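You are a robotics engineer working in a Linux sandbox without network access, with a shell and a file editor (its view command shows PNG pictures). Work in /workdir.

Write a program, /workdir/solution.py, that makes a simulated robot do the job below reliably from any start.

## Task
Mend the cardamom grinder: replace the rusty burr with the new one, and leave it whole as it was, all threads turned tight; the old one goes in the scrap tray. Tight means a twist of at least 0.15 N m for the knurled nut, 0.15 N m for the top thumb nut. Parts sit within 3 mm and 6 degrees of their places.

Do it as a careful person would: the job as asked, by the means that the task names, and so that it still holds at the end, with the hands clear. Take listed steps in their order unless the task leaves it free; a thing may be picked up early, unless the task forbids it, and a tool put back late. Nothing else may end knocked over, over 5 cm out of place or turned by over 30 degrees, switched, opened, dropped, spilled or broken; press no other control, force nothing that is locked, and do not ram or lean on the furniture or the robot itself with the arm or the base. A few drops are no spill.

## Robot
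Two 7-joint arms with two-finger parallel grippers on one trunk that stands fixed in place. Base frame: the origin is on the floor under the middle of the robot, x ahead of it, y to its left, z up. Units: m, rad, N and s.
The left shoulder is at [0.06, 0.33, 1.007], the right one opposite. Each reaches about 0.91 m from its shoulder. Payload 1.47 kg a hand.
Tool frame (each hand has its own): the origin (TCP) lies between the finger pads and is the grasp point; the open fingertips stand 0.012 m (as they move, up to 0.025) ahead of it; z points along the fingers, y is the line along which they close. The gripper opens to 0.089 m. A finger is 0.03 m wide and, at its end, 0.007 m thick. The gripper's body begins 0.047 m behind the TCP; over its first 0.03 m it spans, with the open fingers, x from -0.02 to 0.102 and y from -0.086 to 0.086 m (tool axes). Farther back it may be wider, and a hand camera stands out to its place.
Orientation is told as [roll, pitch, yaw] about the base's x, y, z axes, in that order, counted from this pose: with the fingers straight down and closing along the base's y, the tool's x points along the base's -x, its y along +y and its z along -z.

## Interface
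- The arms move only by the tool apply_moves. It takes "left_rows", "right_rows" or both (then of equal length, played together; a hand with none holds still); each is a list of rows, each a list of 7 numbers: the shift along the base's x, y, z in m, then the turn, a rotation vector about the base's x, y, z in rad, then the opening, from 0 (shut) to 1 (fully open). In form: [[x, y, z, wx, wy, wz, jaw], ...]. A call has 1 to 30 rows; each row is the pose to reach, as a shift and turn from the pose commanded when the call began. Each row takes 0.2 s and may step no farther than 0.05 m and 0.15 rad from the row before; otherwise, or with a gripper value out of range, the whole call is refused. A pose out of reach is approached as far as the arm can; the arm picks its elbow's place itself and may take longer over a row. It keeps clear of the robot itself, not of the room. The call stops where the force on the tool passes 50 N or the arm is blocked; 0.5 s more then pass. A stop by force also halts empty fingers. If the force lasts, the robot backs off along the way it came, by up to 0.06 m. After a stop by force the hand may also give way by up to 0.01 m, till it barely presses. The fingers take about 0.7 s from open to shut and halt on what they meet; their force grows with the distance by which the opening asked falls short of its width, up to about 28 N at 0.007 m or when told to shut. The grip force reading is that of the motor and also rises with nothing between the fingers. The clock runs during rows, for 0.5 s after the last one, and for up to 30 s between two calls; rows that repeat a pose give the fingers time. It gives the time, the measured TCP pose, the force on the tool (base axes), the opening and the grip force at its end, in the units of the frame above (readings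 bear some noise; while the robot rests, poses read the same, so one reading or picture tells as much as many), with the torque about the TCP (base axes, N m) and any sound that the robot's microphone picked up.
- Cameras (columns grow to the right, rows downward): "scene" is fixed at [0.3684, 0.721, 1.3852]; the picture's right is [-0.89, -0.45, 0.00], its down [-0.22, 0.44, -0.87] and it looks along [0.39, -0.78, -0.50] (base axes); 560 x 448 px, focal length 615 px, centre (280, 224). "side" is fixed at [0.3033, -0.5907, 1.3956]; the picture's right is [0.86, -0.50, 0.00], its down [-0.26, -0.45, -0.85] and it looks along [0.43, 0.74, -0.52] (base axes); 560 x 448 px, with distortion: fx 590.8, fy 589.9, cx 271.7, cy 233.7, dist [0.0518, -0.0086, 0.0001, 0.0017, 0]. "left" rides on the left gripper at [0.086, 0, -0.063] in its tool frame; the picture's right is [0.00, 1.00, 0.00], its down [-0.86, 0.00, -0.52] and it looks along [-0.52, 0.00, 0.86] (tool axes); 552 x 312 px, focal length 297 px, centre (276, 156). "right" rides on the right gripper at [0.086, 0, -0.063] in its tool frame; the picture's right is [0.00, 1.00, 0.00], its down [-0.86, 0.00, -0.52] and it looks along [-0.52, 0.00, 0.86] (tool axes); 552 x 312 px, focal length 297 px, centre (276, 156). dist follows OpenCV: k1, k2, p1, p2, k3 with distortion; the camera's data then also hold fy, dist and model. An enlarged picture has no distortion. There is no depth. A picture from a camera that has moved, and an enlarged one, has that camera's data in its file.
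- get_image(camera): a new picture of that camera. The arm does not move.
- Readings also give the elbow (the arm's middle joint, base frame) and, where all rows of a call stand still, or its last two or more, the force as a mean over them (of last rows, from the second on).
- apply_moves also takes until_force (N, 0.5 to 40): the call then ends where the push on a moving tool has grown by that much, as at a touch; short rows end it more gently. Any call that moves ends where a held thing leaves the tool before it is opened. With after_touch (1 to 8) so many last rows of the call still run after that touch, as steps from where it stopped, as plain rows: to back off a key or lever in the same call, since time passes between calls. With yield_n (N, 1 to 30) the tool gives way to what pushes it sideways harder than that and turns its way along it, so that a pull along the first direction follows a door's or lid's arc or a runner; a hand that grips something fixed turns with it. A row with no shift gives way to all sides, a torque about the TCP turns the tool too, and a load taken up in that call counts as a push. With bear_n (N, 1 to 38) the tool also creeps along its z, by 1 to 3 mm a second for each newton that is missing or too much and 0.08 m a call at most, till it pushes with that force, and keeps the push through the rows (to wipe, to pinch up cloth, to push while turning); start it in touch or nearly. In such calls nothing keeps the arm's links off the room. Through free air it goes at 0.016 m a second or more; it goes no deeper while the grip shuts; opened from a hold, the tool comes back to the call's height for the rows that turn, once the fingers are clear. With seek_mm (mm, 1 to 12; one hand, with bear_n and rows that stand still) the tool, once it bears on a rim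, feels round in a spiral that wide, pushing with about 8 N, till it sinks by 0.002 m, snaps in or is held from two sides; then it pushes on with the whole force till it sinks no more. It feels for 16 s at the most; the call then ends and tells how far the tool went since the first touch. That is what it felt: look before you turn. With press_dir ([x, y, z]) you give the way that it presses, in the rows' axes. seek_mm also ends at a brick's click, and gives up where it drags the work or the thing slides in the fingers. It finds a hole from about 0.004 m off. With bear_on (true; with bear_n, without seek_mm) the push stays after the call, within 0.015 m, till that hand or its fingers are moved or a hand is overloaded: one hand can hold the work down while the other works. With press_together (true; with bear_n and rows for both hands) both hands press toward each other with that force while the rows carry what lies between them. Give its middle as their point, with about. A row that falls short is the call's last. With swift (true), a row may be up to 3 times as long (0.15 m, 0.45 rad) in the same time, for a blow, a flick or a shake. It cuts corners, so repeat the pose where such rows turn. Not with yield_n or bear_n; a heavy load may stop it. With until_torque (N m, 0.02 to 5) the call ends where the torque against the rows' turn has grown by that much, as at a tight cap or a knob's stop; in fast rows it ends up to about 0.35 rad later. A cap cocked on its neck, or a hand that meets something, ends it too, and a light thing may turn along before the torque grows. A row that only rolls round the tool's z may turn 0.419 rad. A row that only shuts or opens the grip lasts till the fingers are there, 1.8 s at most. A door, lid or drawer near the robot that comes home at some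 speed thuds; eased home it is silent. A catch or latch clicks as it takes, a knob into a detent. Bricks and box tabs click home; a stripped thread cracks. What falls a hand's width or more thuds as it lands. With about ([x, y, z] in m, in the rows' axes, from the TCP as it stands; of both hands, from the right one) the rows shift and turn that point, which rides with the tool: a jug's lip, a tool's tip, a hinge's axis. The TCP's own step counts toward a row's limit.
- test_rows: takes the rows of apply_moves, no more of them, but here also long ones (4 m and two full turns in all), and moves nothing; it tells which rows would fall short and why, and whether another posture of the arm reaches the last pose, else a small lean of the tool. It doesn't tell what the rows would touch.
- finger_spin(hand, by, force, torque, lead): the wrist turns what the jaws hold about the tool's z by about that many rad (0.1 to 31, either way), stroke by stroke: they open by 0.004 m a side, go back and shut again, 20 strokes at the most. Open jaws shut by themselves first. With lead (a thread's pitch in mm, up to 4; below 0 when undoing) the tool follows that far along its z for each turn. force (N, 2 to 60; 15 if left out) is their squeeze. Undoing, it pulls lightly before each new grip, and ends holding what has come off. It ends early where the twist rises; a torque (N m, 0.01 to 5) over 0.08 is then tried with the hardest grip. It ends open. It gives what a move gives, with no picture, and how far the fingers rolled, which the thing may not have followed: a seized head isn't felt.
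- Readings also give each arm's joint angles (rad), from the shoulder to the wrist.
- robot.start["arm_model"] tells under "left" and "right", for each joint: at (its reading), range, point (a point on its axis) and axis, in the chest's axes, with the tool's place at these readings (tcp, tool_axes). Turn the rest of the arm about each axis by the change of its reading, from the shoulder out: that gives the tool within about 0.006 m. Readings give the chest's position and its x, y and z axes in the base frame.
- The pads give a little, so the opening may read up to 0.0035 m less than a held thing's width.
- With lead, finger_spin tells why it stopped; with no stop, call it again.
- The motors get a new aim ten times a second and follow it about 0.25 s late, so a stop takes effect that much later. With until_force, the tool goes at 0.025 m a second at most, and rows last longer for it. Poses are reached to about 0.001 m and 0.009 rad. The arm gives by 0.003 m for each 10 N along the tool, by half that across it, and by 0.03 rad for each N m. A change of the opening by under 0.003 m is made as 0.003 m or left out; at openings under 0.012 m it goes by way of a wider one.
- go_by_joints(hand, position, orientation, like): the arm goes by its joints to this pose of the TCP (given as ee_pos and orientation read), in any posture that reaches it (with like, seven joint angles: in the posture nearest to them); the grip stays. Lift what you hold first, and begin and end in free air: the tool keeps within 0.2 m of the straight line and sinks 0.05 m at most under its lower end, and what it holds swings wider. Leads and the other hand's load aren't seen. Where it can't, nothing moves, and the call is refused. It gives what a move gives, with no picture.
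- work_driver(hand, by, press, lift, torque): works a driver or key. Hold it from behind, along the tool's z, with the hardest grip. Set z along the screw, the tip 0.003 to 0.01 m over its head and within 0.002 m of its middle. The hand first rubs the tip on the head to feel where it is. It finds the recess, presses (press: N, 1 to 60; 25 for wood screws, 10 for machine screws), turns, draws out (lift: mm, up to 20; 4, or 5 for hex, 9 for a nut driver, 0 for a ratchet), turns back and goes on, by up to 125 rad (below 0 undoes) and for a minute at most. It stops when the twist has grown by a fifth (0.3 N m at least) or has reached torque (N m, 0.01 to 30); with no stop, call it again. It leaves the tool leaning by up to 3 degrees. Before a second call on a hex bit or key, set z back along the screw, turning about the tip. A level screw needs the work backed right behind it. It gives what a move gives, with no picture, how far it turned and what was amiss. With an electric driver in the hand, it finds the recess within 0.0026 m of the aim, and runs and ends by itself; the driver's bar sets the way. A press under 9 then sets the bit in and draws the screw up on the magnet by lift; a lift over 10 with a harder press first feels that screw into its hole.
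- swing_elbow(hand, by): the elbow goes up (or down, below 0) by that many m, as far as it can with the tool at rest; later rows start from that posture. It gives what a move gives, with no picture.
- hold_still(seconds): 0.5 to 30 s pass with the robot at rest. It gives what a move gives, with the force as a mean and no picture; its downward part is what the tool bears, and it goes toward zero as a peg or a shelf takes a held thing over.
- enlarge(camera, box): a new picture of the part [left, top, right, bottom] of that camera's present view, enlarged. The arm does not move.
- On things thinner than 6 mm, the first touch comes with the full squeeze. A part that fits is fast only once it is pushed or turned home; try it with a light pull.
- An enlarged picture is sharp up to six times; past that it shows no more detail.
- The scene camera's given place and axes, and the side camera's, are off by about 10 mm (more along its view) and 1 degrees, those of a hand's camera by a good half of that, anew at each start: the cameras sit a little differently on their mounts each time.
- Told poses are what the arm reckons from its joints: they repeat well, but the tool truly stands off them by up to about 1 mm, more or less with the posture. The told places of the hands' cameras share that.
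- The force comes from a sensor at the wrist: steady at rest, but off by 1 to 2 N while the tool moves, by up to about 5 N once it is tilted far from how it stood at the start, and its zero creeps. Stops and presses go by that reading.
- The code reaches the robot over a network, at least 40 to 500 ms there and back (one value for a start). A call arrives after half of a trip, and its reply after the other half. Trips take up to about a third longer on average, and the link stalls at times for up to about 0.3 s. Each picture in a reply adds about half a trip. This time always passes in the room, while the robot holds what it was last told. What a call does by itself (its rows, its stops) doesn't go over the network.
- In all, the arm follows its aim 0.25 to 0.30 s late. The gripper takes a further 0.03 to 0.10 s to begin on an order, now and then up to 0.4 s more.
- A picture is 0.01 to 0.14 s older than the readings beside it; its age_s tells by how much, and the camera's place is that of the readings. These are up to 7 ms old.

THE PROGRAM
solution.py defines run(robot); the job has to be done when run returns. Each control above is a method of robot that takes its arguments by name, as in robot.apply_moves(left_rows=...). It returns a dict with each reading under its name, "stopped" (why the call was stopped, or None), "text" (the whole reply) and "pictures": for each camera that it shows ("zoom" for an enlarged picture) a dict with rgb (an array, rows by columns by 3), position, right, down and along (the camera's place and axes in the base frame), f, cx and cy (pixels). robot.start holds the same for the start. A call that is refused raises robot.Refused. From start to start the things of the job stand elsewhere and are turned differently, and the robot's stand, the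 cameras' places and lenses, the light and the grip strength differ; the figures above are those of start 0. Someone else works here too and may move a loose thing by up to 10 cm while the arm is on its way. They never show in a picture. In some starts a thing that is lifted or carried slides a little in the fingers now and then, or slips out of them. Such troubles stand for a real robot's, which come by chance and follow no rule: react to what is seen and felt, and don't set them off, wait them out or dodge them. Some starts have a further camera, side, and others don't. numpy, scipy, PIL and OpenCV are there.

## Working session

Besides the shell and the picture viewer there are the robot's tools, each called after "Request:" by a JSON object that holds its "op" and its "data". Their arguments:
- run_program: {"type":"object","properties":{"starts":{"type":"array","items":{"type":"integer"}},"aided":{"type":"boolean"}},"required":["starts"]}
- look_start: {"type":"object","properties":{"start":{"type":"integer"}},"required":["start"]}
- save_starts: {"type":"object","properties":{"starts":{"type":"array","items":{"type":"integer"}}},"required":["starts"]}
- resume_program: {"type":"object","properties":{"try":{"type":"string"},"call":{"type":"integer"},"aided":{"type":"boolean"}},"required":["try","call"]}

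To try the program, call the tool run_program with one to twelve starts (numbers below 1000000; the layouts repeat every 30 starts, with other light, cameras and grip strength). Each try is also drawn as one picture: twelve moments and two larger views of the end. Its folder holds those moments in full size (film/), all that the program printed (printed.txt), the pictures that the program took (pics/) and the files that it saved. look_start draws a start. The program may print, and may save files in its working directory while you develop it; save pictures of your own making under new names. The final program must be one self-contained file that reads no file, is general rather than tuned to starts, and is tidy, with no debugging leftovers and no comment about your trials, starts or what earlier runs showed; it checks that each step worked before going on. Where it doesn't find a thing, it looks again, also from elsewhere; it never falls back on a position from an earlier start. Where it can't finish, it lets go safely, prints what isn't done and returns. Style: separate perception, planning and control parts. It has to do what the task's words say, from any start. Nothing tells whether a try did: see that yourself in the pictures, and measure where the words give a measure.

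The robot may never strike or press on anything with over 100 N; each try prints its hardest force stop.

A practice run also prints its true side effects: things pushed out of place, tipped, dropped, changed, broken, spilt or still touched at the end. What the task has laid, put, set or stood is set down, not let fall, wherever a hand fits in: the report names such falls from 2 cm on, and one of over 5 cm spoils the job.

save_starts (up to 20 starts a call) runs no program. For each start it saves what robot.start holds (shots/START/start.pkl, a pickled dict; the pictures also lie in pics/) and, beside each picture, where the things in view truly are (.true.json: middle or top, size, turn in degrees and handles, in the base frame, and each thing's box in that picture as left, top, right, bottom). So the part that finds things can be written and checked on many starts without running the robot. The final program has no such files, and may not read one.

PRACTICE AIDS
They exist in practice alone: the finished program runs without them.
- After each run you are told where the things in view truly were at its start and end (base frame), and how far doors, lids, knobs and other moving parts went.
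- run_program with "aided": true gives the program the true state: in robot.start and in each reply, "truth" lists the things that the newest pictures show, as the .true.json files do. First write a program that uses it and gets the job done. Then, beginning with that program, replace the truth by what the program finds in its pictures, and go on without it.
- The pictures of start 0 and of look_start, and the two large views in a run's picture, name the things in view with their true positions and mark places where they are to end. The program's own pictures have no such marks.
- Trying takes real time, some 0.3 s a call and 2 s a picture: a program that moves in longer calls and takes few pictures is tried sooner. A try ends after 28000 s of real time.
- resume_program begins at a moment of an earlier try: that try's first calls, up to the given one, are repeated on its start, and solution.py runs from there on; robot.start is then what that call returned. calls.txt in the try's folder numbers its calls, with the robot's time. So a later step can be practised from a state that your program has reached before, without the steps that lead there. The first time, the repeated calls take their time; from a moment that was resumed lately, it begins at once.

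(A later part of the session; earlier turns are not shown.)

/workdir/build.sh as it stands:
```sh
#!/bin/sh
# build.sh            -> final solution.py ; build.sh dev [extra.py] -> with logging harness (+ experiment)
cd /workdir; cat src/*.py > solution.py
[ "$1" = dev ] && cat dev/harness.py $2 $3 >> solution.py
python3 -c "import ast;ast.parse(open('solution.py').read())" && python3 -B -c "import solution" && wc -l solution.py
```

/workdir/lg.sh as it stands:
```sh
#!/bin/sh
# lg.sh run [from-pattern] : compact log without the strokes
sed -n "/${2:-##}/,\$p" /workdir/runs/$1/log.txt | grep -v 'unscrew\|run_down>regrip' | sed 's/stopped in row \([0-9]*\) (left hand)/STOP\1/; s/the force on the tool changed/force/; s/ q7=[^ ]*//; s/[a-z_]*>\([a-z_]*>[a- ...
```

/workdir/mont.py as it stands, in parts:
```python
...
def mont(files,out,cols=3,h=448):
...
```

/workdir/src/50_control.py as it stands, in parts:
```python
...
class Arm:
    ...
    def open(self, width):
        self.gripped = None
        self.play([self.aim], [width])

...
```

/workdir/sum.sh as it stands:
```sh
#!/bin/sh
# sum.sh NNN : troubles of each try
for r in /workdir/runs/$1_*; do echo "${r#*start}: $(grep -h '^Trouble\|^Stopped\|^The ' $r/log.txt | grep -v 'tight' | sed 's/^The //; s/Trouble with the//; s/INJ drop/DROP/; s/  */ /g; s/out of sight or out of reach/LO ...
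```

Request:
{"op": "run_program", "data": {"starts": [252,253,254,255,256,257,258,259,260,261,262,263]}}

```text
start 252: the program ran to its end; ended at 675 s after 350 calls; force stops 0; side effects: none; picture: runs/042_start252/film.png
truly, at the start (base frame, m): cardamom grinder body middle [0.692, 0.173, 0.82], turned -62.0 degrees; new burr middle [0.746, 0.028, 0.752], turned 100.0 degrees; grinding ring middle [0.692, 0.173, 0.816], turned -62.0 degrees; grinder hopper middle [0.692, 0.173, 0.842], turned -62.0 degrees; grinder crank middle [0.691, 0.143, 0.896], turned -92.0 degrees; knurled nut middle [0.692, 0.173, 0.876], turned -62.0 degrees; top thumb nut middle [0.692, 0.173, 0.903], turned -62.0 degrees; rusty burr middle [0.692, 0.173, 0.82], turned -62.0 degrees; scrap top [0.707, -0.074, 0.741], turned 23.0 degrees
truly, at the end (base frame, m): cardamom grinder body middle [0.693, 0.174, 0.82], turned -63.0 degrees; new burr middle [0.693, 0.174, 0.82], turned 106.0 degrees; grinding ring middle [0.694, 0.174, 0.816], turned -61.0 degrees; grinder hopper middle [0.694, 0.174, 0.842], turned -63.0 degrees; grinder crank middle [0.693, 0.144, 0.896], turned -92.0 degrees; knurled nut middle [0.693, 0.174, 0.876], turned 80.0 degrees; top thumb nut middle [0.693, 0.174, 0.903], turned 88.0 degrees; rusty burr middle [0.708, -0.073, 0.756], turned -84.0 degrees; scrap top [0.708, -0.074, 0.741], turned 23.0 degrees; clean tag middle [0.61, -0.408, 0.767], turned 0.0 degrees; dry tag middle [0.61, -0.368, 0.767], turned 0.0 degrees; tag block middle [0.61, -0.388, 0.735], turned -90.0 degrees
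The knurled nut is tight: 0.62 N m.
The thumb nut is tight: 0.27 N m.
The grinder is mended.

start 253: the program ran to its end; ended at 691 s after 361 calls; force stops 0; side effects: none; picture: runs/042_start253/film.png
truly, at the start (base frame, m): cardamom grinder body middle [0.66, 0.075, 0.82], turned -49.0 degrees; new burr middle [0.588, -0.11, 0.752], turned -88.0 degrees; grinding ring middle [0.66, 0.075, 0.816], turned -49.0 degrees; grinder hopper middle [0.66, 0.075, 0.842], turned -49.0 degrees; grinder crank middle [0.666, 0.045, 0.896], turned -79.0 degrees; knurled nut middle [0.66, 0.075, 0.876], turned -49.0 degrees; top thumb nut middle [0.66, 0.075, 0.903], turned -49.0 degrees; rusty burr middle [0.66, 0.075, 0.82], turned -49.0 degrees; scrap top [0.668, -0.105, 0.741], turned -173.0 degrees; small tea glass middle [0.56, 0.355, 0.764], turned -90.0 degrees; small tea glass middle [0.65, 0.355, 0.764], turned -90.0 degrees; small tea glass middle [0.56, 0.44, 0.764], turned -90.0 degrees
truly, at the end (base frame, m): cardamom grinder body middle [0.663, 0.074, 0.82], turned -49.0 degrees; new burr middle [0.663, 0.074, 0.82], turned -90.0 degrees; grinding ring middle [0.663, 0.073, 0.816], turned -49.0 degrees; grinder hopper middle [0.663, 0.073, 0.842], turned -49.0 degrees; grinder crank middle [0.668, 0.044, 0.896], turned -81.0 degrees; knurled nut middle [0.663, 0.074, 0.876], turned 163.0 degrees; top thumb nut middle [0.663, 0.074, 0.903], turned 112.0 degrees; rusty burr middle [0.669, -0.103, 0.756], turned -60.0 degrees; scrap top [0.669, -0.105, 0.741], turned -173.0 degrees; dry tag middle [0.56, -0.468, 0.767], turned 0.0 degrees; clean tag middle [0.56, -0.508, 0.767], turned 0.0 degrees; tag block middle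 [0.56, -0.488, 0.735], turned -90.0 degrees
Trouble with the hopper: it left the fingers.
The knurled nut is tight: 0.61 N m.
The thumb nut is tight: 0.23 N m.
The grinder is mended.

start 254: the program ran to its end; ended at 666 s after 350 calls; force stops 0; side effects: none; picture: runs/042_start254/film.png
truly, at the start (base frame, m): cardamom grinder body middle [0.659, 0.142, 0.82], turned -68.0 degrees; new burr middle [0.58, -0.015, 0.752], turned -92.0 degrees; grinding ring middle [0.659, 0.142, 0.816], turned -68.0 degrees; grinder hopper middle [0.659, 0.142, 0.842], turned -68.0 degrees; grinder crank middle [0.655, 0.112, 0.896], turned -98.0 degrees; knurled nut middle [0.659, 0.142, 0.876], turned -68.0 degrees; top thumb nut middle [0.659, 0.142, 0.903], turned -68.0 degrees; rusty burr middle [0.659, 0.142, 0.82], turned -68.0 degrees; scrap top [0.684, -0.04, 0.741], turned 35.0 degrees; small tea glass middle [0.56, 0.455, 0.764], turned -90.0 degrees
truly, at the end (base frame, m): cardamom grinder body middle [0.659, 0.141, 0.82], turned -68.0 degrees; new burr middle [0.66, 0.141, 0.82], turned -85.0 degrees; grinding ring middle [0.66, 0.141, 0.816], turned -63.0 degrees; grinder hopper middle [0.66, 0.141, 0.842], turned -68.0 degrees; grinder crank middle [0.656, 0.111, 0.896], turned -97.0 degrees; knurled nut middle [0.659, 0.141, 0.876], turned 61.0 degrees; top thumb nut middle [0.659, 0.141, 0.903], turned 77.0 degrees; rusty burr middle [0.685, -0.039, 0.756], turned -88.0 degrees; scrap top [0.684, -0.041, 0.741], turned 35.0 degrees; clean tag middle [0.56, -0.408, 0.767], turned 0.0 degrees; dry tag middle [0.56, -0.368, 0.767], turned 0.0 degrees; tag block middle [0.56, -0.388, 0.735], turned -90.0 degrees
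The knurled nut is tight: 0.48 N m.
The thumb nut is tight: 0.23 N m.
The grinder is mended.

start 255: the program ran to its end; ended at 750 s after 370 calls; force stops 0; side effects: none; picture: runs/042_start255/film.png
truly, at the start (base frame, m): cardamom grinder body middle [0.66, 0.153, 0.82], turned -98.0 degrees; new burr middle [0.64, -0.004, 0.752], turned -57.0 degrees; grinding ring middle [0.66, 0.153, 0.816], turned -98.0 degrees; grinder hopper middle [0.66, 0.153, 0.842], turned -98.0 degrees; grinder crank middle [0.642, 0.129, 0.896], turned -128.0 degrees; knurled nut middle [0.66, 0.153, 0.876], turned -98.0 degrees; top thumb nut middle [0.66, 0.153, 0.903], turned -98.0 degrees; rusty burr middle [0.66, 0.153, 0.82], turned -98.0 degrees; scrap top [0.751, -0.038, 0.741], turned -94.0 degrees; dry tag middle [0.61, -0.318, 0.767], turned 0.0 degrees; scrap tray middle [0.751, -0.038, 0.748], turned -94.0 degrees; clean tag middle [0.61, -0.358, 0.767], turned 0.0 degrees; tag block middle [0.61, -0.338, 0.735], turned -90.0 degrees
truly, at the end (base frame, m): cardamom grinder body middle [0.661, 0.154, 0.82], turned -98.0 degrees; new burr middle [0.662, 0.154, 0.82], turned -41.0 degrees; grinding ring middle [0.662, 0.154, 0.816], turned -96.0 degrees; grinder hopper middle [0.662, 0.154, 0.842], turned -99.0 degrees; grinder crank middle [0.642, 0.13, 0.896], turned -129.0 degrees; knurled nut middle [0.661, 0.154, 0.876], turned 19.0 degrees; top thumb nut middle [0.661, 0.154, 0.903], turned 36.0 degrees; rusty burr middle [0.752, -0.038, 0.756], turned -117.0 degrees; scrap top [0.751, -0.038, 0.741], turned -94.0 degrees; clean tag middle [0.61, -0.358, 0.767], turned 0.0 degrees; dry tag middle [0.61, -0.318, 0.767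], turned 0.0 degrees; tag block middle [0.61, -0.338, 0.735], turned -90.0 degrees
The knurled nut is tight: 0.57 N m.
The thumb nut is tight: 0.26 N m.
The grinder is mended.

start 256: the program ran to its end; ended at 702 s after 354 calls; force stops 0; side effects: none; picture: runs/042_start256/film.png
truly, at the start (base frame, m): cardamom grinder body middle [0.699, 0.116, 0.82], turned -108.0 degrees; new burr middle [0.68, -0.042, 0.752], turned 28.0 degrees; grinding ring middle [0.699, 0.116, 0.816], turned -108.0 degrees; grinder hopper middle [0.699, 0.116, 0.842], turned -108.0 degrees; grinder crank middle [0.676, 0.096, 0.896], turned -138.0 degrees; knurled nut middle [0.699, 0.116, 0.876], turned -108.0 degrees; top thumb nut middle [0.699, 0.116, 0.903], turned -108.0 degrees; rusty burr middle [0.699, 0.116, 0.82], turned -108.0 degrees; scrap top [0.784, -0.076, 0.741], turned -87.0 degrees; dry tag middle [0.61, -0.368, 0.767], turned 0.0 degrees; clean tag middle [0.61, -0.408, 0.767], turned 0.0 degrees; small tea glass middle [0.61, 0.455, 0.764], turned -90.0 degrees; tag block middle [0.61, -0.388, 0.735], turned -90.0 degrees
truly, at the end (base frame, m): cardamom grinder body middle [0.7, 0.115, 0.82], turned -109.0 degrees; new burr middle [0.7, 0.115, 0.82], turned 35.0 degrees; grinding ring middle [0.7, 0.114, 0.816], turned -105.0 degrees; grinder hopper middle [0.7, 0.114, 0.842], turned -109.0 degrees; grinder crank middle [0.678, 0.094, 0.896], turned -136.0 degrees; knurled nut middle [0.7, 0.115, 0.876], turned 76.0 degrees; top thumb nut middle [0.7, 0.115, 0.903], turned 63.0 degrees; rusty burr middle [0.784, -0.076, 0.756], turned -126.0 degrees; scrap top [0.784, -0.077, 0.741], turned -87.0 degrees; clean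 tag middle [0.61, -0.408, 0.767], turned 0.0 degrees; dry tag middle [0.61, -0.368, 0.767], turned 0.0 degrees; tag block middle [0.61, -0.388, 0.735], turned -90.0 degrees
The knurled nut is tight: 0.60 N m.
The thumb nut is tight: 0.26 N m.
The grinder is mended.

start 257: the program ran to its end; ended at 720 s after 383 calls; force stops 0; side effects: none; picture: runs/042_start257/film.png
truly, at the start (base frame, m): cardamom grinder body middle [0.692, 0.242, 0.82], turned -74.0 degrees; new burr middle [0.628, -0.023, 0.752], turned 64.0 degrees; grinding ring middle [0.692, 0.242, 0.816], turned -74.0 degrees; grinder hopper middle [0.692, 0.242, 0.842], turned -74.0 degrees; grinder crank middle [0.685, 0.212, 0.896], turned -104.0 degrees; knurled nut middle [0.692, 0.242, 0.876], turned -74.0 degrees; top thumb nut middle [0.692, 0.242, 0.903], turned -74.0 degrees; rusty burr middle [0.692, 0.242, 0.82], turned -74.0 degrees; scrap top [0.748, -0.022, 0.741], turned -92.0 degrees; small tea glass middle [0.61, 0.505, 0.764], turned -90.0 degrees; small tea glass middle [0.61, 0.59, 0.764], turned -90.0 degrees; small tea glass middle [0.7, 0.505, 0.764], turned -90.0 degrees
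truly, at the end (base frame, m): cardamom grinder body middle [0.692, 0.24, 0.82], turned -74.0 degrees; new burr middle [0.693, 0.239, 0.82], turned 77.0 degrees; grinding ring middle [0.693, 0.239, 0.816], turned -76.0 degrees; grinder hopper middle [0.693, 0.239, 0.842], turned -74.0 degrees; grinder crank middle [0.684, 0.211, 0.896], turned -107.0 degrees; knurled nut middle [0.692, 0.24, 0.876], turned 88.0 degrees; top thumb nut middle [0.692, 0.24, 0.903], turned 78.0 degrees; rusty burr middle [0.749, -0.021, 0.756], turned -103.0 degrees; scrap top [0.748, -0.022, 0.741], turned -92.0 degrees; clean tag middle [0.61, -0.358, 0.767], turned 0.0 degrees; dry tag middle [0.61, -0.318, 0.767], turned 0.0 degrees; tag block middle [0.61, -0.338, 0.735], turned -90.0 degrees
The knurled nut is tight: 0.57 N m.
The thumb nut is tight: 0.26 N m.
The grinder is mended.

start 258: the program ran to its end; ended at 860 s after 391 calls; force stops 0; side effects: none; picture: runs/042_start258/film.png
truly, at the start (base frame, m): cardamom grinder body middle [0.708, 0.252, 0.82], turned -133.0 degrees; new burr middle [0.778, 0.08, 0.752], turned -34.0 degrees; grinding ring middle [0.708, 0.252, 0.816], turned -133.0 degrees; grinder hopper middle [0.708, 0.252, 0.842], turned -133.0 degrees; grinder crank middle [0.679, 0.243, 0.896], turned -163.0 degrees; knurled nut middle [0.708, 0.252, 0.876], turned -133.0 degrees; top thumb nut middle [0.708, 0.252, 0.903], turned -133.0 degrees; rusty burr middle [0.708, 0.252, 0.82], turned -133.0 degrees; scrap top [0.693, -0.001, 0.741], turned -4.0 degrees
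truly, at the end (base frame, m): cardamom grinder body middle [0.708, 0.252, 0.82], turned -134.0 degrees; new burr middle [0.709, 0.252, 0.82], turned -28.0 degrees; grinding ring middle [0.708, 0.252, 0.816], turned -136.0 degrees; grinder hopper middle [0.709, 0.251, 0.842], turned -133.0 degrees; grinder crank middle [0.679, 0.243, 0.896], turned -164.0 degrees; knurled nut middle [0.708, 0.252, 0.876], turned -21.0 degrees; top thumb nut middle [0.708, 0.252, 0.903], turned 21.0 degrees; rusty burr middle [0.694, 0.001, 0.756], turned -149.0 degrees; scrap top [0.694, -0.001, 0.741], turned -4.0 degrees; clean tag middle [0.61, -0.358, 0.767], turned 0.0 degrees; dry tag middle [0.61, -0.318, 0.767], turned 0.0 degrees
Trouble with the grinding ring: it left the fingers.
Trouble with the rusty burr: something is under it.
Trouble with the rusty burr: something is under it.
The knurled nut is tight: 0.52 N m.
The thumb nut is tight: 0.21 N m.
The grinder is mended.

start 259: the program ran to its end; ended at 699 s after 347 calls; force stops 0; side effects: none; picture: runs/042_start259/film.png
truly, at the start (base frame, m): cardamom grinder body middle [0.657, 0.162, 0.82], turned -92.0 degrees; new burr middle [0.686, 0.286, 0.752], turned -72.0 degrees; grinding ring middle [0.657, 0.162, 0.816], turned -92.0 degrees; grinder hopper middle [0.657, 0.162, 0.842], turned -92.0 degrees; grinder crank middle [0.641, 0.136, 0.896], turned -122.0 degrees; knurled nut middle [0.657, 0.162, 0.876], turned -92.0 degrees; top thumb nut middle [0.657, 0.162, 0.903], turned -92.0 degrees; rusty burr middle [0.657, 0.162, 0.82], turned -92.0 degrees; scrap top [0.695, 0.021, 0.741], turned -90.0 degrees; blue work board middle [0.64, 0.211, 0.731], turned -90.0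 degrees; dry tag middle [0.56, -0.268, 0.767], turned 0.0 degrees
truly, at the end (base frame, m): cardamom grinder body middle [0.659, 0.162, 0.82], turned -92.0 degrees; new burr middle [0.659, 0.162, 0.82], turned -66.0 degrees; grinding ring middle [0.659, 0.162, 0.816], turned -90.0 degrees; grinder hopper middle [0.659, 0.162, 0.842], turned -93.0 degrees; grinder crank middle [0.643, 0.136, 0.896], turned -122.0 degrees; knurled nut middle [0.659, 0.162, 0.876], turned 36.0 degrees; top thumb nut middle [0.659, 0.162, 0.903], turned 54.0 degrees; rusty burr middle [0.696, 0.021, 0.756], turned -85.0 degrees; scrap top [0.695, 0.021, 0.741], turned -90.0 degrees; clean tag middle [0.56, -0.308, 0.767], turned 0.0 degrees; dry tag middle [0.56, -0.268, 0.767], turned 0.0 degrees; tag block middle [0.56, -0.288, 0.735], turned -90.0 degrees
The knurled nut is tight: 0.57 N m.
The thumb nut is tight: 0.25 N m.
The grinder is mended.

start 260: the program ran to its end; ended at 640 s after 344 calls; force stops 0; side effects: none; picture: runs/042_start260/film.png
truly, at the start (base frame, m): cardamom grinder body middle [0.648, 0.074, 0.82], turned -48.0 degrees; new burr middle [0.589, -0.167, 0.752], turned -90.0 degrees; grinding ring middle [0.648, 0.074, 0.816], turned -48.0 degrees; grinder hopper middle [0.648, 0.074, 0.842], turned -48.0 degrees; grinder crank middle [0.654, 0.044, 0.896], turned -78.0 degrees; knurled nut middle [0.648, 0.074, 0.876], turned -48.0 degrees; top thumb nut middle [0.648, 0.074, 0.903], turned -48.0 degrees; rusty burr middle [0.648, 0.074, 0.82], turned -48.0 degrees; scrap top [0.704, -0.085, 0.741], turned 87.0 degrees
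truly, at the end (base frame, m): cardamom grinder body middle [0.648, 0.073, 0.82], turned -48.0 degrees; new burr middle [0.648, 0.073, 0.82], turned -91.0 degrees; grinding ring middle [0.648, 0.074, 0.816], turned -47.0 degrees; grinder hopper middle [0.648, 0.073, 0.842], turned -48.0 degrees; grinder crank middle [0.655, 0.044, 0.896], turned -77.0 degrees; knurled nut middle [0.648, 0.073, 0.876], turned 87.0 degrees; top thumb nut middle [0.648, 0.073, 0.903], turned 102.0 degrees; rusty burr middle [0.703, -0.084, 0.756], turned -58.0 degrees; scrap top [0.704, -0.085, 0.741], turned 87.0 degrees; dry tag middle [0.56, -0.468, 0.767], turned 0.0 degrees; clean tag middle [0.56, -0.508, 0.767], turned 0.0 degrees; tag block middle [0.56, -0.488, 0.735], turned -90.0 degrees
The knurled nut is tight: 0.58 N m.
The thumb nut is tight: 0.20 N m.
The grinder is mended.

start 261: the program ran to its end; ended at 692 s after 356 calls; force stops 0; side effects: none; picture: runs/042_start261/film.png
truly, at the start (base frame, m): cardamom grinder body middle [0.645, 0.072, 0.82], turned -105.0 degrees; new burr middle [0.639, -0.057, 0.752], turned -115.0 degrees; grinding ring middle [0.645, 0.072, 0.816], turned -105.0 degrees; grinder hopper middle [0.645, 0.072, 0.842], turned -105.0 degrees; grinder crank middle [0.623, 0.05, 0.896], turned -135.0 degrees; knurled nut middle [0.645, 0.072, 0.876], turned -105.0 degrees; top thumb nut middle [0.645, 0.072, 0.903], turned -105.0 degrees; rusty burr middle [0.645, 0.072, 0.82], turned -105.0 degrees; scrap top [0.743, -0.129, 0.741], turned -92.0 degrees
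truly, at the end (base frame, m): cardamom grinder body middle [0.645, 0.071, 0.82], turned -106.0 degrees; new burr middle [0.645, 0.072, 0.82], turned -138.0 degrees; grinding ring middle [0.646, 0.071, 0.816], turned -104.0 degrees; grinder hopper middle [0.645, 0.071, 0.842], turned -107.0 degrees; grinder crank middle [0.623, 0.051, 0.896], turned -138.0 degrees; knurled nut middle [0.645, 0.071, 0.876], turned 14.0 degrees; top thumb nut middle [0.645, 0.071, 0.903], turned 28.0 degrees; rusty burr middle [0.742, -0.126, 0.756], turned -115.0 degrees; scrap top [0.743, -0.129, 0.741], turned -92.0 degrees; clean tag middle [0.61, -0.458, 0.767], turned 0.0 degrees; dry tag middle [0.61, -0.418, 0.767], turned 0.0 degrees; tag block middle [0.61, -0.438, 0.735], turned -90.0 degrees
The knurled nut is tight: 0.49 N m.
The thumb nut is tight: 0.26 N m.
The grinder is mended.

start 262: the program ran to its end; ended at 710 s after 382 calls; force stops 0; side effects: none; picture: runs/042_start262/film.png
truly, at the start (base frame, m): cardamom grinder body middle [0.669, 0.088, 0.82], turned -105.0 degrees; new burr middle [0.685, -0.076, 0.752], turned -169.0 degrees; grinding ring middle [0.669, 0.088, 0.816], turned -105.0 degrees; grinder hopper middle [0.669, 0.088, 0.842], turned -105.0 degrees; grinder crank middle [0.647, 0.067, 0.896], turned -135.0 degrees; knurled nut middle [0.669, 0.088, 0.876], turned -105.0 degrees; top thumb nut middle [0.669, 0.088, 0.903], turned -105.0 degrees; rusty burr middle [0.669, 0.088, 0.82], turned -105.0 degrees; scrap top [0.77, -0.12, 0.741], turned -92.0 degrees
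truly, at the end (base frame, m): cardamom grinder body middle [0.67, 0.088, 0.82], turned -106.0 degrees; new burr middle [0.671, 0.088, 0.82], turned -179.0 degrees; grinding ring middle [0.671, 0.087, 0.816], turned -104.0 degrees; grinder hopper middle [0.671, 0.088, 0.842], turned -107.0 degrees; grinder crank middle [0.649, 0.066, 0.896], turned -135.0 degrees; knurled nut middle [0.67, 0.088, 0.876], turned 68.0 degrees; top thumb nut middle [0.67, 0.088, 0.903], turned 36.0 degrees; rusty burr middle [0.77, -0.118, 0.756], turned -119.0 degrees; scrap top [0.77, -0.12, 0.741], turned -92.0 degrees; clean tag middle [0.61, -0.458, 0.767], turned 0.0 degrees; dry tag middle [0.61, -0.418, 0.767], turned 0.0 degrees
Trouble with the grinding ring: something is under it.
Trouble with the new burr: the jaws did not close on it.
The knurled nut is tight: 0.51 N m.
The thumb nut is tight: 0.27 N m.
The grinder is mended.

start 263: the program ran to its end; ended at 684 s after 345 calls; force stops 0; side effects: none; picture: runs/042_start263/film.png
truly, at the start (base frame, m): cardamom grinder body middle [0.62, 0.125, 0.82], turned -76.0 degrees; new burr middle [0.605, -0.011, 0.752], turned -50.0 degrees; grinding ring middle [0.62, 0.125, 0.816], turned -76.0 degrees; grinder hopper middle [0.62, 0.125, 0.842], turned -76.0 degrees; grinder crank middle [0.612, 0.096, 0.896], turned -106.0 degrees; knurled nut middle [0.62, 0.125, 0.876], turned -76.0 degrees; top thumb nut middle [0.62, 0.125, 0.903], turned -76.0 degrees; rusty burr middle [0.62, 0.125, 0.82], turned -76.0 degrees; scrap top [0.711, -0.03, 0.741], turned -109.0 degrees
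truly, at the end (base frame, m): cardamom grinder body middle [0.622, 0.125, 0.82], turned -76.0 degrees; new burr middle [0.622, 0.125, 0.82], turned -88.0 degrees; grinding ring middle [0.622, 0.125, 0.816], turned -76.0 degrees; grinder hopper middle [0.623, 0.125, 0.842], turned -76.0 degrees; grinder crank middle [0.614, 0.096, 0.896], turned -106.0 degrees; knurled nut middle [0.622, 0.125, 0.876], turned 99.0 degrees; top thumb nut middle [0.622, 0.125, 0.903], turned 69.0 degrees; rusty burr middle [0.711, -0.03, 0.756], turned -95.0 degrees; scrap top [0.712, -0.03, 0.741], turned -109.0 degrees; clean tag middle [0.56, -0.408, 0.767], turned 0.0 degrees; dry tag middle [0.56, -0.368, 0.767], turned 0.0 degrees; tag block middle [0.56, -0.388, 0.735], turned -90.0 degrees
The knurled nut is tight: 0.61 N m.
The thumb nut is tight: 0.25 N m.
The grinder is mended.
```

```bash
cd /workdir && ls runs/042_start258 runs/042_start258/pics | head -30; cat runs/042_start258/printed.txt; sed -n 1,3p runs/042_start258/calls.txt | cut -c1-300; wc -l runs/042_start258/calls.txt
```

```text
runs/042_start258:
calls.txt
film
film.png
pics
printed.txt
solution.py

runs/042_start258/pics:
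000_left.json
000_left.png
000_right.json
000_right.png
000_scene.json
000_scene.png
000_side.json
000_side.png
004_zoom.json
004_zoom.png
005_zoom.json
005_zoom.png
006_zoom.json
006_zoom.png
007_zoom.json
007_zoom.png
010_zoom.json
010_zoom.png
012_zoom.json
012_zoom.png
015_zoom.json
Trouble with the grinding ring: it left the fingers.
Trouble with the rusty burr: something is under it.
Trouble with the rusty burr: something is under it.
The knurled nut is tight: 0.52 N m.
The thumb nut is tight: 0.21 N m.
The grinder is mended.
1 3.2 s apply_moves
2 6.6 s go_by_joints
3 6.9 s enlarge
391 runs/042_start258/calls.txt
```

View /workdir/runs/042_start258/film.png

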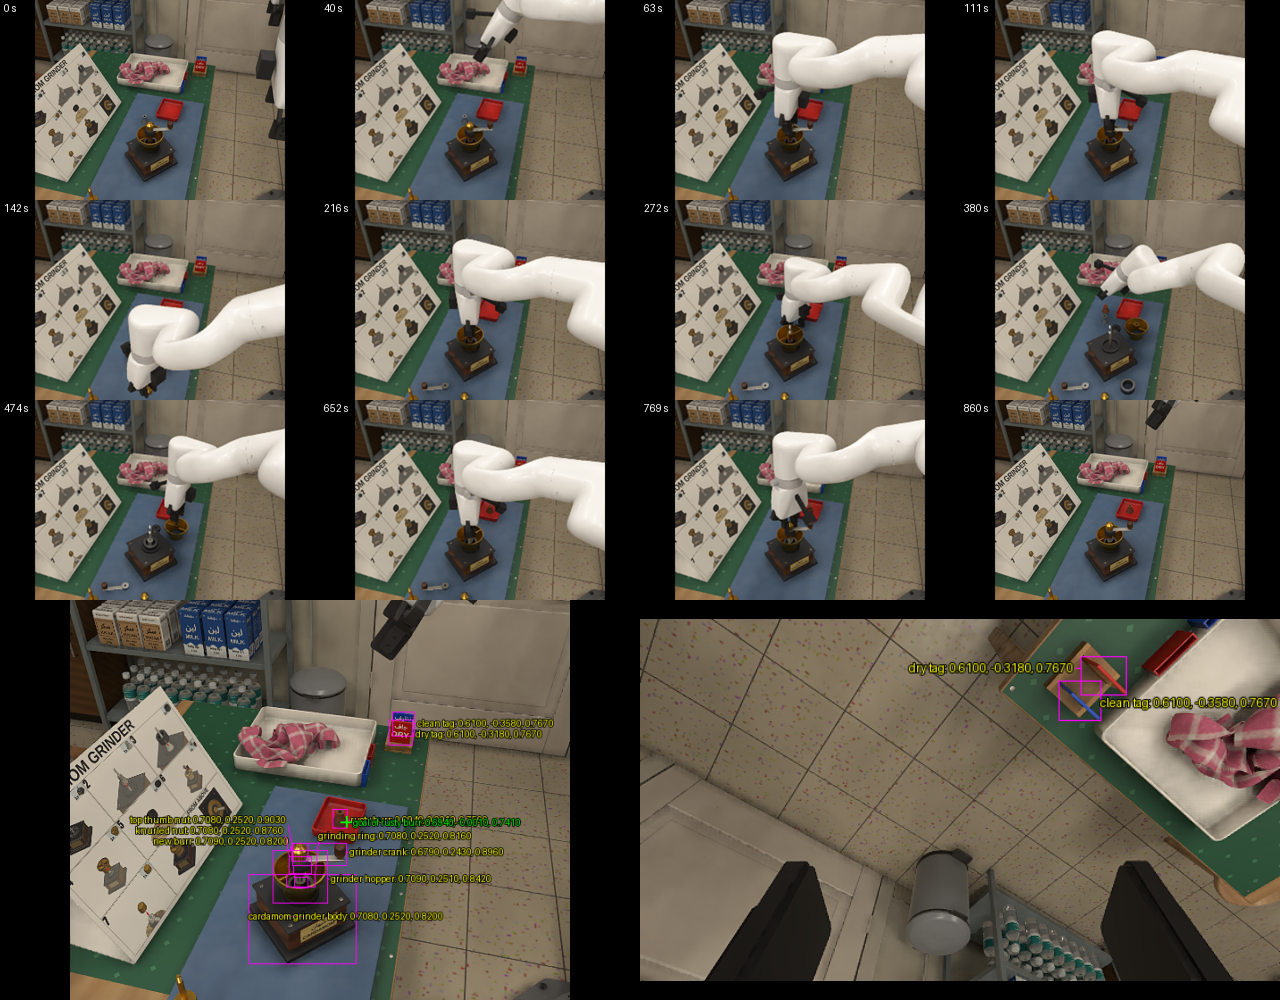

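View /workdir/runs/042_start262/film.png

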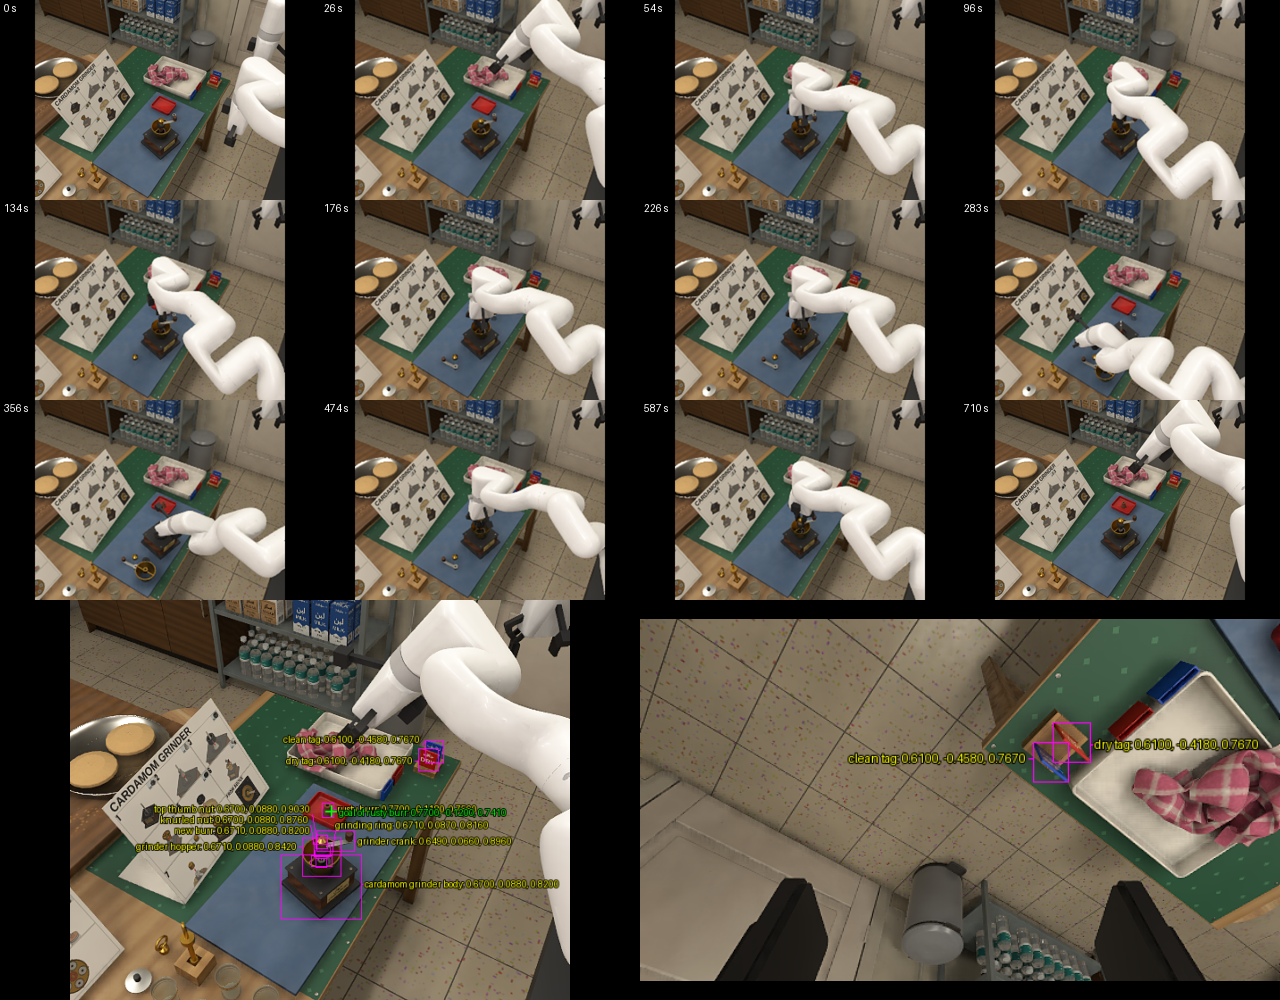

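```bash
cd /workdir && ./build.sh dev
```

```text
2333 solution.py
```

Request:
{"op": "run_program", "data": {"starts": [258,262], "aided": true}}

```text
start 258: the program ran to its end; ended at 796 s after 357 calls; force stops 0; side effects: none; picture: runs/043_start258/film.png
truly, at the start (base frame, m): cardamom grinder body middle [0.708, 0.252, 0.82], turned -133.0 degrees; new burr middle [0.778, 0.08, 0.752], turned -34.0 degrees; grinding ring middle [0.708, 0.252, 0.816], turned -133.0 degrees; grinder hopper middle [0.708, 0.252, 0.842], turned -133.0 degrees; grinder crank middle [0.679, 0.243, 0.896], turned -163.0 degrees; knurled nut middle [0.708, 0.252, 0.876], turned -133.0 degrees; top thumb nut middle [0.708, 0.252, 0.903], turned -133.0 degrees; rusty burr middle [0.708, 0.252, 0.82], turned -133.0 degrees; scrap top [0.693, -0.001, 0.741], turned -4.0 degrees
truly, at the end (base frame, m): cardamom grinder body middle [0.708, 0.252, 0.82], turned -133.0 degrees; new burr middle [0.709, 0.252, 0.82], turned -21.0 degrees; grinding ring middle [0.709, 0.252, 0.816], turned -133.0 degrees; grinder hopper middle [0.709, 0.252, 0.842], turned -133.0 degrees; grinder crank middle [0.68, 0.243, 0.896], turned -163.0 degrees; knurled nut middle [0.708, 0.252, 0.876], turned -4.0 degrees; top thumb nut middle [0.708, 0.252, 0.903], turned 20.0 degrees; rusty burr middle [0.694, 0.001, 0.756], turned -161.0 degrees; scrap top [0.694, -0.001, 0.741], turned -4.0 degrees; clean tag middle [0.61, -0.358, 0.767], turned 0.0 degrees; dry tag middle [0.61, -0.318, 0.767], turned 0.0 degrees
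The thumb nut is tight: 0.22 N m.
The grinder is mended.
t =795.9

start 262: the program ran to its end; ended at 652 s after 346 calls; force stops 0; side effects: none; picture: runs/043_start262/film.png
truly, at the start (base frame, m): cardamom grinder body middle [0.669, 0.088, 0.82], turned -105.0 degrees; new burr middle [0.685, -0.076, 0.752], turned -169.0 degrees; grinding ring middle [0.669, 0.088, 0.816], turned -105.0 degrees; grinder hopper middle [0.669, 0.088, 0.842], turned -105.0 degrees; grinder crank middle [0.647, 0.067, 0.896], turned -135.0 degrees; knurled nut middle [0.669, 0.088, 0.876], turned -105.0 degrees; top thumb nut middle [0.669, 0.088, 0.903], turned -105.0 degrees; rusty burr middle [0.669, 0.088, 0.82], turned -105.0 degrees; scrap top [0.77, -0.12, 0.741], turned -92.0 degrees
truly, at the end (base frame, m): cardamom grinder body middle [0.669, 0.088, 0.82], turned -106.0 degrees; new burr middle [0.669, 0.088, 0.82], turned -171.0 degrees; grinding ring middle [0.67, 0.088, 0.816], turned -105.0 degrees; grinder hopper middle [0.67, 0.088, 0.842], turned -106.0 degrees; grinder crank middle [0.649, 0.066, 0.896], turned -134.0 degrees; knurled nut middle [0.669, 0.088, 0.876], turned 31.0 degrees; top thumb nut middle [0.669, 0.088, 0.903], turned 39.0 degrees; rusty burr middle [0.77, -0.119, 0.756], turned -119.0 degrees; scrap top [0.77, -0.12, 0.741], turned -92.0 degrees; clean tag middle [0.61, -0.458, 0.767], turned 0.0 degrees; dry tag middle [0.61, -0.418, 0.767], turned 0.0 degrees
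The thumb nut is tight: 0.26 N m.
The grinder is mended.
t =652.0
```

```bash
cd /workdir && ./build.sh && cmp solution.py dev/cand_042.py && echo restored-plain; ./sum.sh 043; ./lg.sh 043_start258 '## scrap' 175 | grep -v 'pic[0-9]\| track sup' | head -24; echo; ./lg.sh 043_start262 '## remove grinding ring' 175 | grep -v 'pic[0-9]\| track sup' | head -24
```

```text
2234 solution.py
restored-plain
258: grinder is mended. 
262: grinder is mended. 
## scrap rusty burr call 141
 ~ grinding ring e=[ .5 -.4 -.9] yaw=-.1/-126.0 tilt=.6/0 
142 t=323.9 sight_on_shaft>travel r6 p=[.7033 .2522 .9457] F=[.4 .0 -.5] Mz=.01 w=.0312 
 ~ body e=[ 1. -.7 -.9] yaw=-132.8/-133.0 tilt=.1/0 
 ~ rusty burr stack e=[ .8 -.8 -.1] yaw=-132.8/-133.0 tilt=.0/0 [ .1 . 68. ]
144 t=325.9 take_off>reach_down r3 p=[.7028 .2517 .8698] F=[.5 -.4 -.3] Mz=.03 w=.0312 
145 t=328.1 reach_down>lower r6 p=[.7033 .2524 .8546] F=[.3 -.3 -.3] Mz=.03 w=.0312 
146 t=329.7 take_off>shut_on r1 p=[.7033 .2524 .8547] F=[.3 -.3 -.1] Mz=.02 w=.0176 
 ~ load rusty burr [-26.1 .1 42.3] e=[ .9 -.3 -.1] yaw=-6.9/-133.0 tilt=.0/0
147 t=332.4 scrap>take_off r9 p=[.7028 .2516 .9595] F=[.3 -.3 -1.2] Mz=.03 w=.0176 burr[.707 .251 .925]y-132t0 
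 plan_scrapping Spot(foot=array([ .6946 -.001 .74 ]) yaw=np.float64(-.6283185307179586))
148 t=336.3 set_down>travel r14 p=[.6737 .0146 .8527] F=[.7 .0 -.9] Mz=-.04 w=.0176 burr[.678 .012 .819]y-161t1 
 ground_flaws 0
 ~ load rusty burr [-25.8 .1 41.7] e=[ 1.2 -1.5 .3] yaw=-35.9/-161.0 tilt=.7/1
150 t=338.5 set_down>travel r3 p=[.6905 .0017 .8019] F=[.0 -.1 -.9] Mz=-.01 w=.0176 burr[.694 -.001 .768]y-161t0 
151 t=340.6 set_down>lower r6 p=[.6904 .0031 .7904] F=[.5 -.4 .2] Mz=.0 w=.0176 burr[.694 .001 .757]y-161t0 STOP6: force 
152 t=341.9 let_go>open r1 p=[.6903 .0031 .7904] F=[.2 -.2 -.2] Mz=.0 w=.0308 burr[.694 .001 .756]y-161t0 
 ~ rusty burr e=[ .8 -1.9 -.2] yaw=-36.0/-161.0 tilt=.0/0 
153 t=343.3 set_down>rise r2 p=[.6903 .003 .8395] F=[.1 -.2 -.8] Mz=.02 w=.0308 
## fit new burr call 154
 pick (array([.775 .081 .785]) np.float64(-.38) .66 .018000000000000002 True)
 ~ rusty burr e=[ .9 -1.4 -.4] yaw=-36.0/-161.0 tilt=.1/0 
155 t=346.9 pick_up>travel r4 p=[.7739 .0808 .8363] F=[.6 -.2 -.3] Mz=-.01 w=.0308 
 ~ new burr e=[ .2 -1.1 -.3] yaw=-21.8/-34.0 tilt=.1/0 

## remove grinding ring call 127
 ~ hopper e=[-.7 .3 -1.3] yaw=-.2/-1.0 tilt=.1/0 
128 t=258.6 sight_on_shaft>travel r8 p=[.6654 .091 .9453] F=[.1 -.1 -.3] Mz=.01 w=.0585 
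 ~ body e=[-.1 .1 -1.4] yaw=-105.2/-105.0 tilt=.1/0 
 ~ grinding ring stack e=[.1 .5 . ] yaw=-105.2/-105.0 tilt=1.7/0 [-.7 .3 69.4]
130 t=260.0 take_off>reach_down r3 p=[.6658 .0917 .8595] F=[.1 -.1 -.1] Mz=.01 w=.0585 
131 t=261.6 reach_down>lower r5 p=[.666 .0918 .8445] F=[.0 -.3 -.3] Mz=.02 w=.0585 
132 t=263.1 take_off>shut_on r1 p=[.6658 .0921 .8447] F=[.3 -.4 -.3] Mz=.01 w=.0456 
 ~ load grinding ring [-19.9 -.2 33. ] e=[ .7 .9 -. ] yaw=-21.6/-105.0 tilt=1.7/0
133 t=265.5 remove>take_off r9 p=[.6653 .0916 .9486] F=[-.1 -.3 -2.4] Mz=.04 w=.0456 ring[.668 .089 .92]y-105t0 
 pick (array([ .681 -.075 .785]) np.float64(-.42) .66 .018000000000000002 True)
 plan_parking Spot(foot=array([ .628 -.0368 .7357]) yaw=np.float64(.6283185307179586))
134 t=268.9 set_down>travel r11 p=[.6083 -.0506 .8378] F=[.3 -.4 -2.1] Mz=.05 w=.0456 ring[.611 -.049 .809]y-48t2 cpu=.5
 ground_flaws 0
 ~ load grinding ring [-20.1 -.2 32.5] e=[.6 .2 .4] yaw=35.9/-48.0 tilt=1.7/2
136 t=270.2 set_down>travel r3 p=[.6247 -.0392 .7875] F=[-.1 -.7 -2.1] Mz=.06 w=.0456 ring[.627 -.038 .759]y-48t1 
137 t=272.1 set_down>lower r6 p=[.6253 -.0388 .7767] F=[.0 -.5 -.8] Mz=.04 w=.0456 ring[.628 -.038 .748]y-48t0 STOP6: force 
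138 t=273.0 let_go>open r1 p=[.625 -.038 .7767] F=[-.2 -.5 -.5] Mz=.03 w=.058 
 ~ grinding ring e=[-.1 .5 -1.3] yaw=35.7/-48.0 tilt=.0/0 
139 t=274.1 set_down>rise r2 p=[.6239 -.0383 .826] F=[-.1 -.6 -1.2] Mz=.04 w=.058 
## scrap rusty burr call 140
 ~ grinding ring e=[ . .4 -1. ] yaw=35.7/-48.0 tilt=.1/0 
141 t=277.0 sight_on_shaft>travel r9 p=[.6649 .0914 .9447] F=[.2 -.3 -.3] Mz=.03 w=.0313 
 ~ body e=[ .1 -. -1.3] yaw=-105.2/-105.0 tilt=.1/0 
```

```bash
cd /workdir && awk '$2>300 && $2<450' runs/042_start258/calls.txt | sed 's/apply_moves/m/; s/enlarge/E/; s/ s / /' | tr '\n' ';' | cut -c1-2200; echo; echo; awk '$2>265 && $2<380' runs/042_start262/calls.txt | sed 's/apply_moves/m/; s/enlarge/E/; s/ s / /' | tr '\n' ';' | cut -c1-2200
```

```text
125 301.0 m;126 301.4 E;127 303.3 m;128 305.4 m;129 307.4 m;130 310.3 m;131 311.9 m;132 313.1 m;133 313.4 E;134 314.9 m;135 315.3 E;136 317.2 m;137 319.1 m;138 321.0 m;139 323.7 m;140 327.3 m;141 327.7 E;142 329.4 m;143 331.6 m;144 333.0 m;145 334.4 m;146 334.7 E;147 337.2 m;148 337.5 E;149 339.3 m;150 341.4 m;151 342.8 m;152 345.5 m;153 349.4 m;154 349.8 E;155 351.6 m;156 353.5 m;157 354.9 m;158 356.3 m;159 358.3 m;160 361.1 m;161 361.5 E;162 363.4 m;163 365.3 m;164 366.7 m;165 368.1 m;166 370.0 m;167 372.9 m;168 373.3 E;169 375.1 m;170 377.1 m;171 378.5 m;172 380.1 m;173 380.4 E;174 384.8 m;175 385.1 E;176 385.7 E;177 386.3 E;178 386.8 E;179 391.7 m;180 392.0 E;181 393.5 m;182 395.7 m;183 397.2 m;184 398.9 m;185 401.2 m;186 401.6 E;187 403.4 m;188 405.6 m;189 406.9 m;190 408.4 m;191 408.8 E;192 411.1 m;193 411.5 E;194 413.3 m;195 415.5 m;196 416.8 m;197 418.6 m;198 421.9 m;199 422.3 E;200 423.7 m;201 430.6 m;202 432.6 m;203 433.9 m;204 435.7 m;205 436.8 m;206 437.2 E;207 439.1 m;208 441.4 m;209 441.8 E;210 443.4 m;211 445.4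 m;212 447.3 m;213 449.1 m;


132 266.1 m;133 267.7 m;134 269.2 m;135 271.6 m;136 275.8 m;137 275.9 E;138 277.9 m;139 279.6 m;140 280.7 m;141 281.8 m;142 283.4 m;143 288.7 m;144 288.8 E;145 290.2 m;146 292.0 m;147 293.0 m;148 294.1 m;149 294.3 E;150 297.5 m;151 297.5 E;152 297.6 E;153 297.7 E;154 297.8 E;155 300.7 m;156 300.7 E;157 302.0 m;158 303.8 m;159 304.8 m;160 307.2 m;161 310.3 m;162 310.3 E;163 311.8 m;164 313.8 m;165 314.8 m;166 315.9 m;167 316.0 E;168 318.5 m;169 318.6 E;170 319.6 m;171 321.4 m;172 322.6 m;173 323.8 m;174 324.8 m;175 328.9 m;176 329.0 E;177 329.1 E;178 329.2 E;179 329.3 E;180 334.3 m;181 334.3 E;182 336.2 m;183 337.9 m;184 339.1 m;185 340.5 m;186 344.6 m;187 346.1 m;188 346.2 E;189 347.1 m;190 350.8 m;191 350.9 E;192 355.9 m;193 356.9 m;194 358.5 m;195 359.3 m;196 359.3 E;197 360.7 m;198 363.1 m;199 363.2 E;200 364.3 m;201 365.9 m;202 367.4 m;203 368.8 m;204 371.8 m;205 371.8 E;206 372.7 m;207 379.3 m;
```

```bash
cd /workdir && ls runs/042_start258/pics | grep png | awk -F_ '$1>145 && $1<175' | tr '\n' ' '; echo; ls runs/042_start262/pics | grep png | awk -F_ '$1>130 && $1<202' | tr '\n' ' '; cat mont.py | head -20
```

```text
150_zoom.png 155_zoom.png 157_zoom.png 165_zoom.png 167_zoom.png 174_zoom.png 
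136_zoom.png 142_zoom.png 144_zoom.png 151_zoom.png 156_zoom.png 158_zoom.png 165_zoom.png 173_zoom.png 178_zoom.png 180_zoom.png 181_zoom.png 182_zoom.png 183_zoom.png 186_zoom.png 192_zoom.png 197_zoom.png 200_zoom.png import sys,cv2,numpy as np
def mont(files,out,cols=3,h=448):
    ims=[cv2.imread(f) if isinstance(f,str) else f for f in files]
    ims=[cv2.resize(i,(int(i.shape[1]*h/i.shape[0]),h),interpolation=cv2.INTER_CUBIC if h>i.shape[0] else cv2.INTER_AREA) for i in ims]
    w=max(i.shape[1] for i in ims)
    rows=(len(ims)+cols-1)//cols
    M=np.zeros((rows*h,cols*w,3),np.uint8)
    for k,i in enumerate(ims):
        i=i.copy()
        if isinstance(files[k],str): cv2.putText(i,files[k].split('/')[-1],(3,12),0,.4,(0,255,255))
        M[k//cols*h:k//cols*h+h,k%cols*w:k%cols*w+i.shape[1]]=i
    cv2.imwrite(out,M)
if __name__=='__main__':
    mont(sys.argv[4:],sys.argv[1],int(sys.argv[2]),int(sys.argv[3]))
```

```bash
cd /workdir && cat > /tmp/pm.py <<'EOF'
import sys,glob; sys.path.insert(0,'/workdir')
from mont import mont
import cv2
ims=[]
for a in sys.argv[3:]:
    run,calls=a.split(':')
    E=[int(l.split()[0]) for l in open(f'/workdir/runs/{run}/calls.txt') if 'enlarge' in l]
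    P=sorted(glob.glob(f'/workdir/runs/{run}/pics/*_zoom.png'))
    assert len(E)==len(P),(len(E),len(P))
    for c in calls.split(','):
        im=cv2.imread(P[E.index(int(c))]); im=((im/255.)**.75*255).astype('uint8'); cv2.putText(im,f'{run[-3:]} call {c}',(3,22),0,.8,(0,255,255),2); ims.append(im)
mont(ims,'/workdir/m.png',int(sys.argv[1]),int(sys.argv[2]))
EOF
python3 /tmp/pm.py 3 280 042_start258:148,154,161,168,173,186 042_start262:131,137,144,149,181,199 || (awk '$2>255 && $2<270' runs/042_start262/calls.txt)
```

```text
(no output)
```

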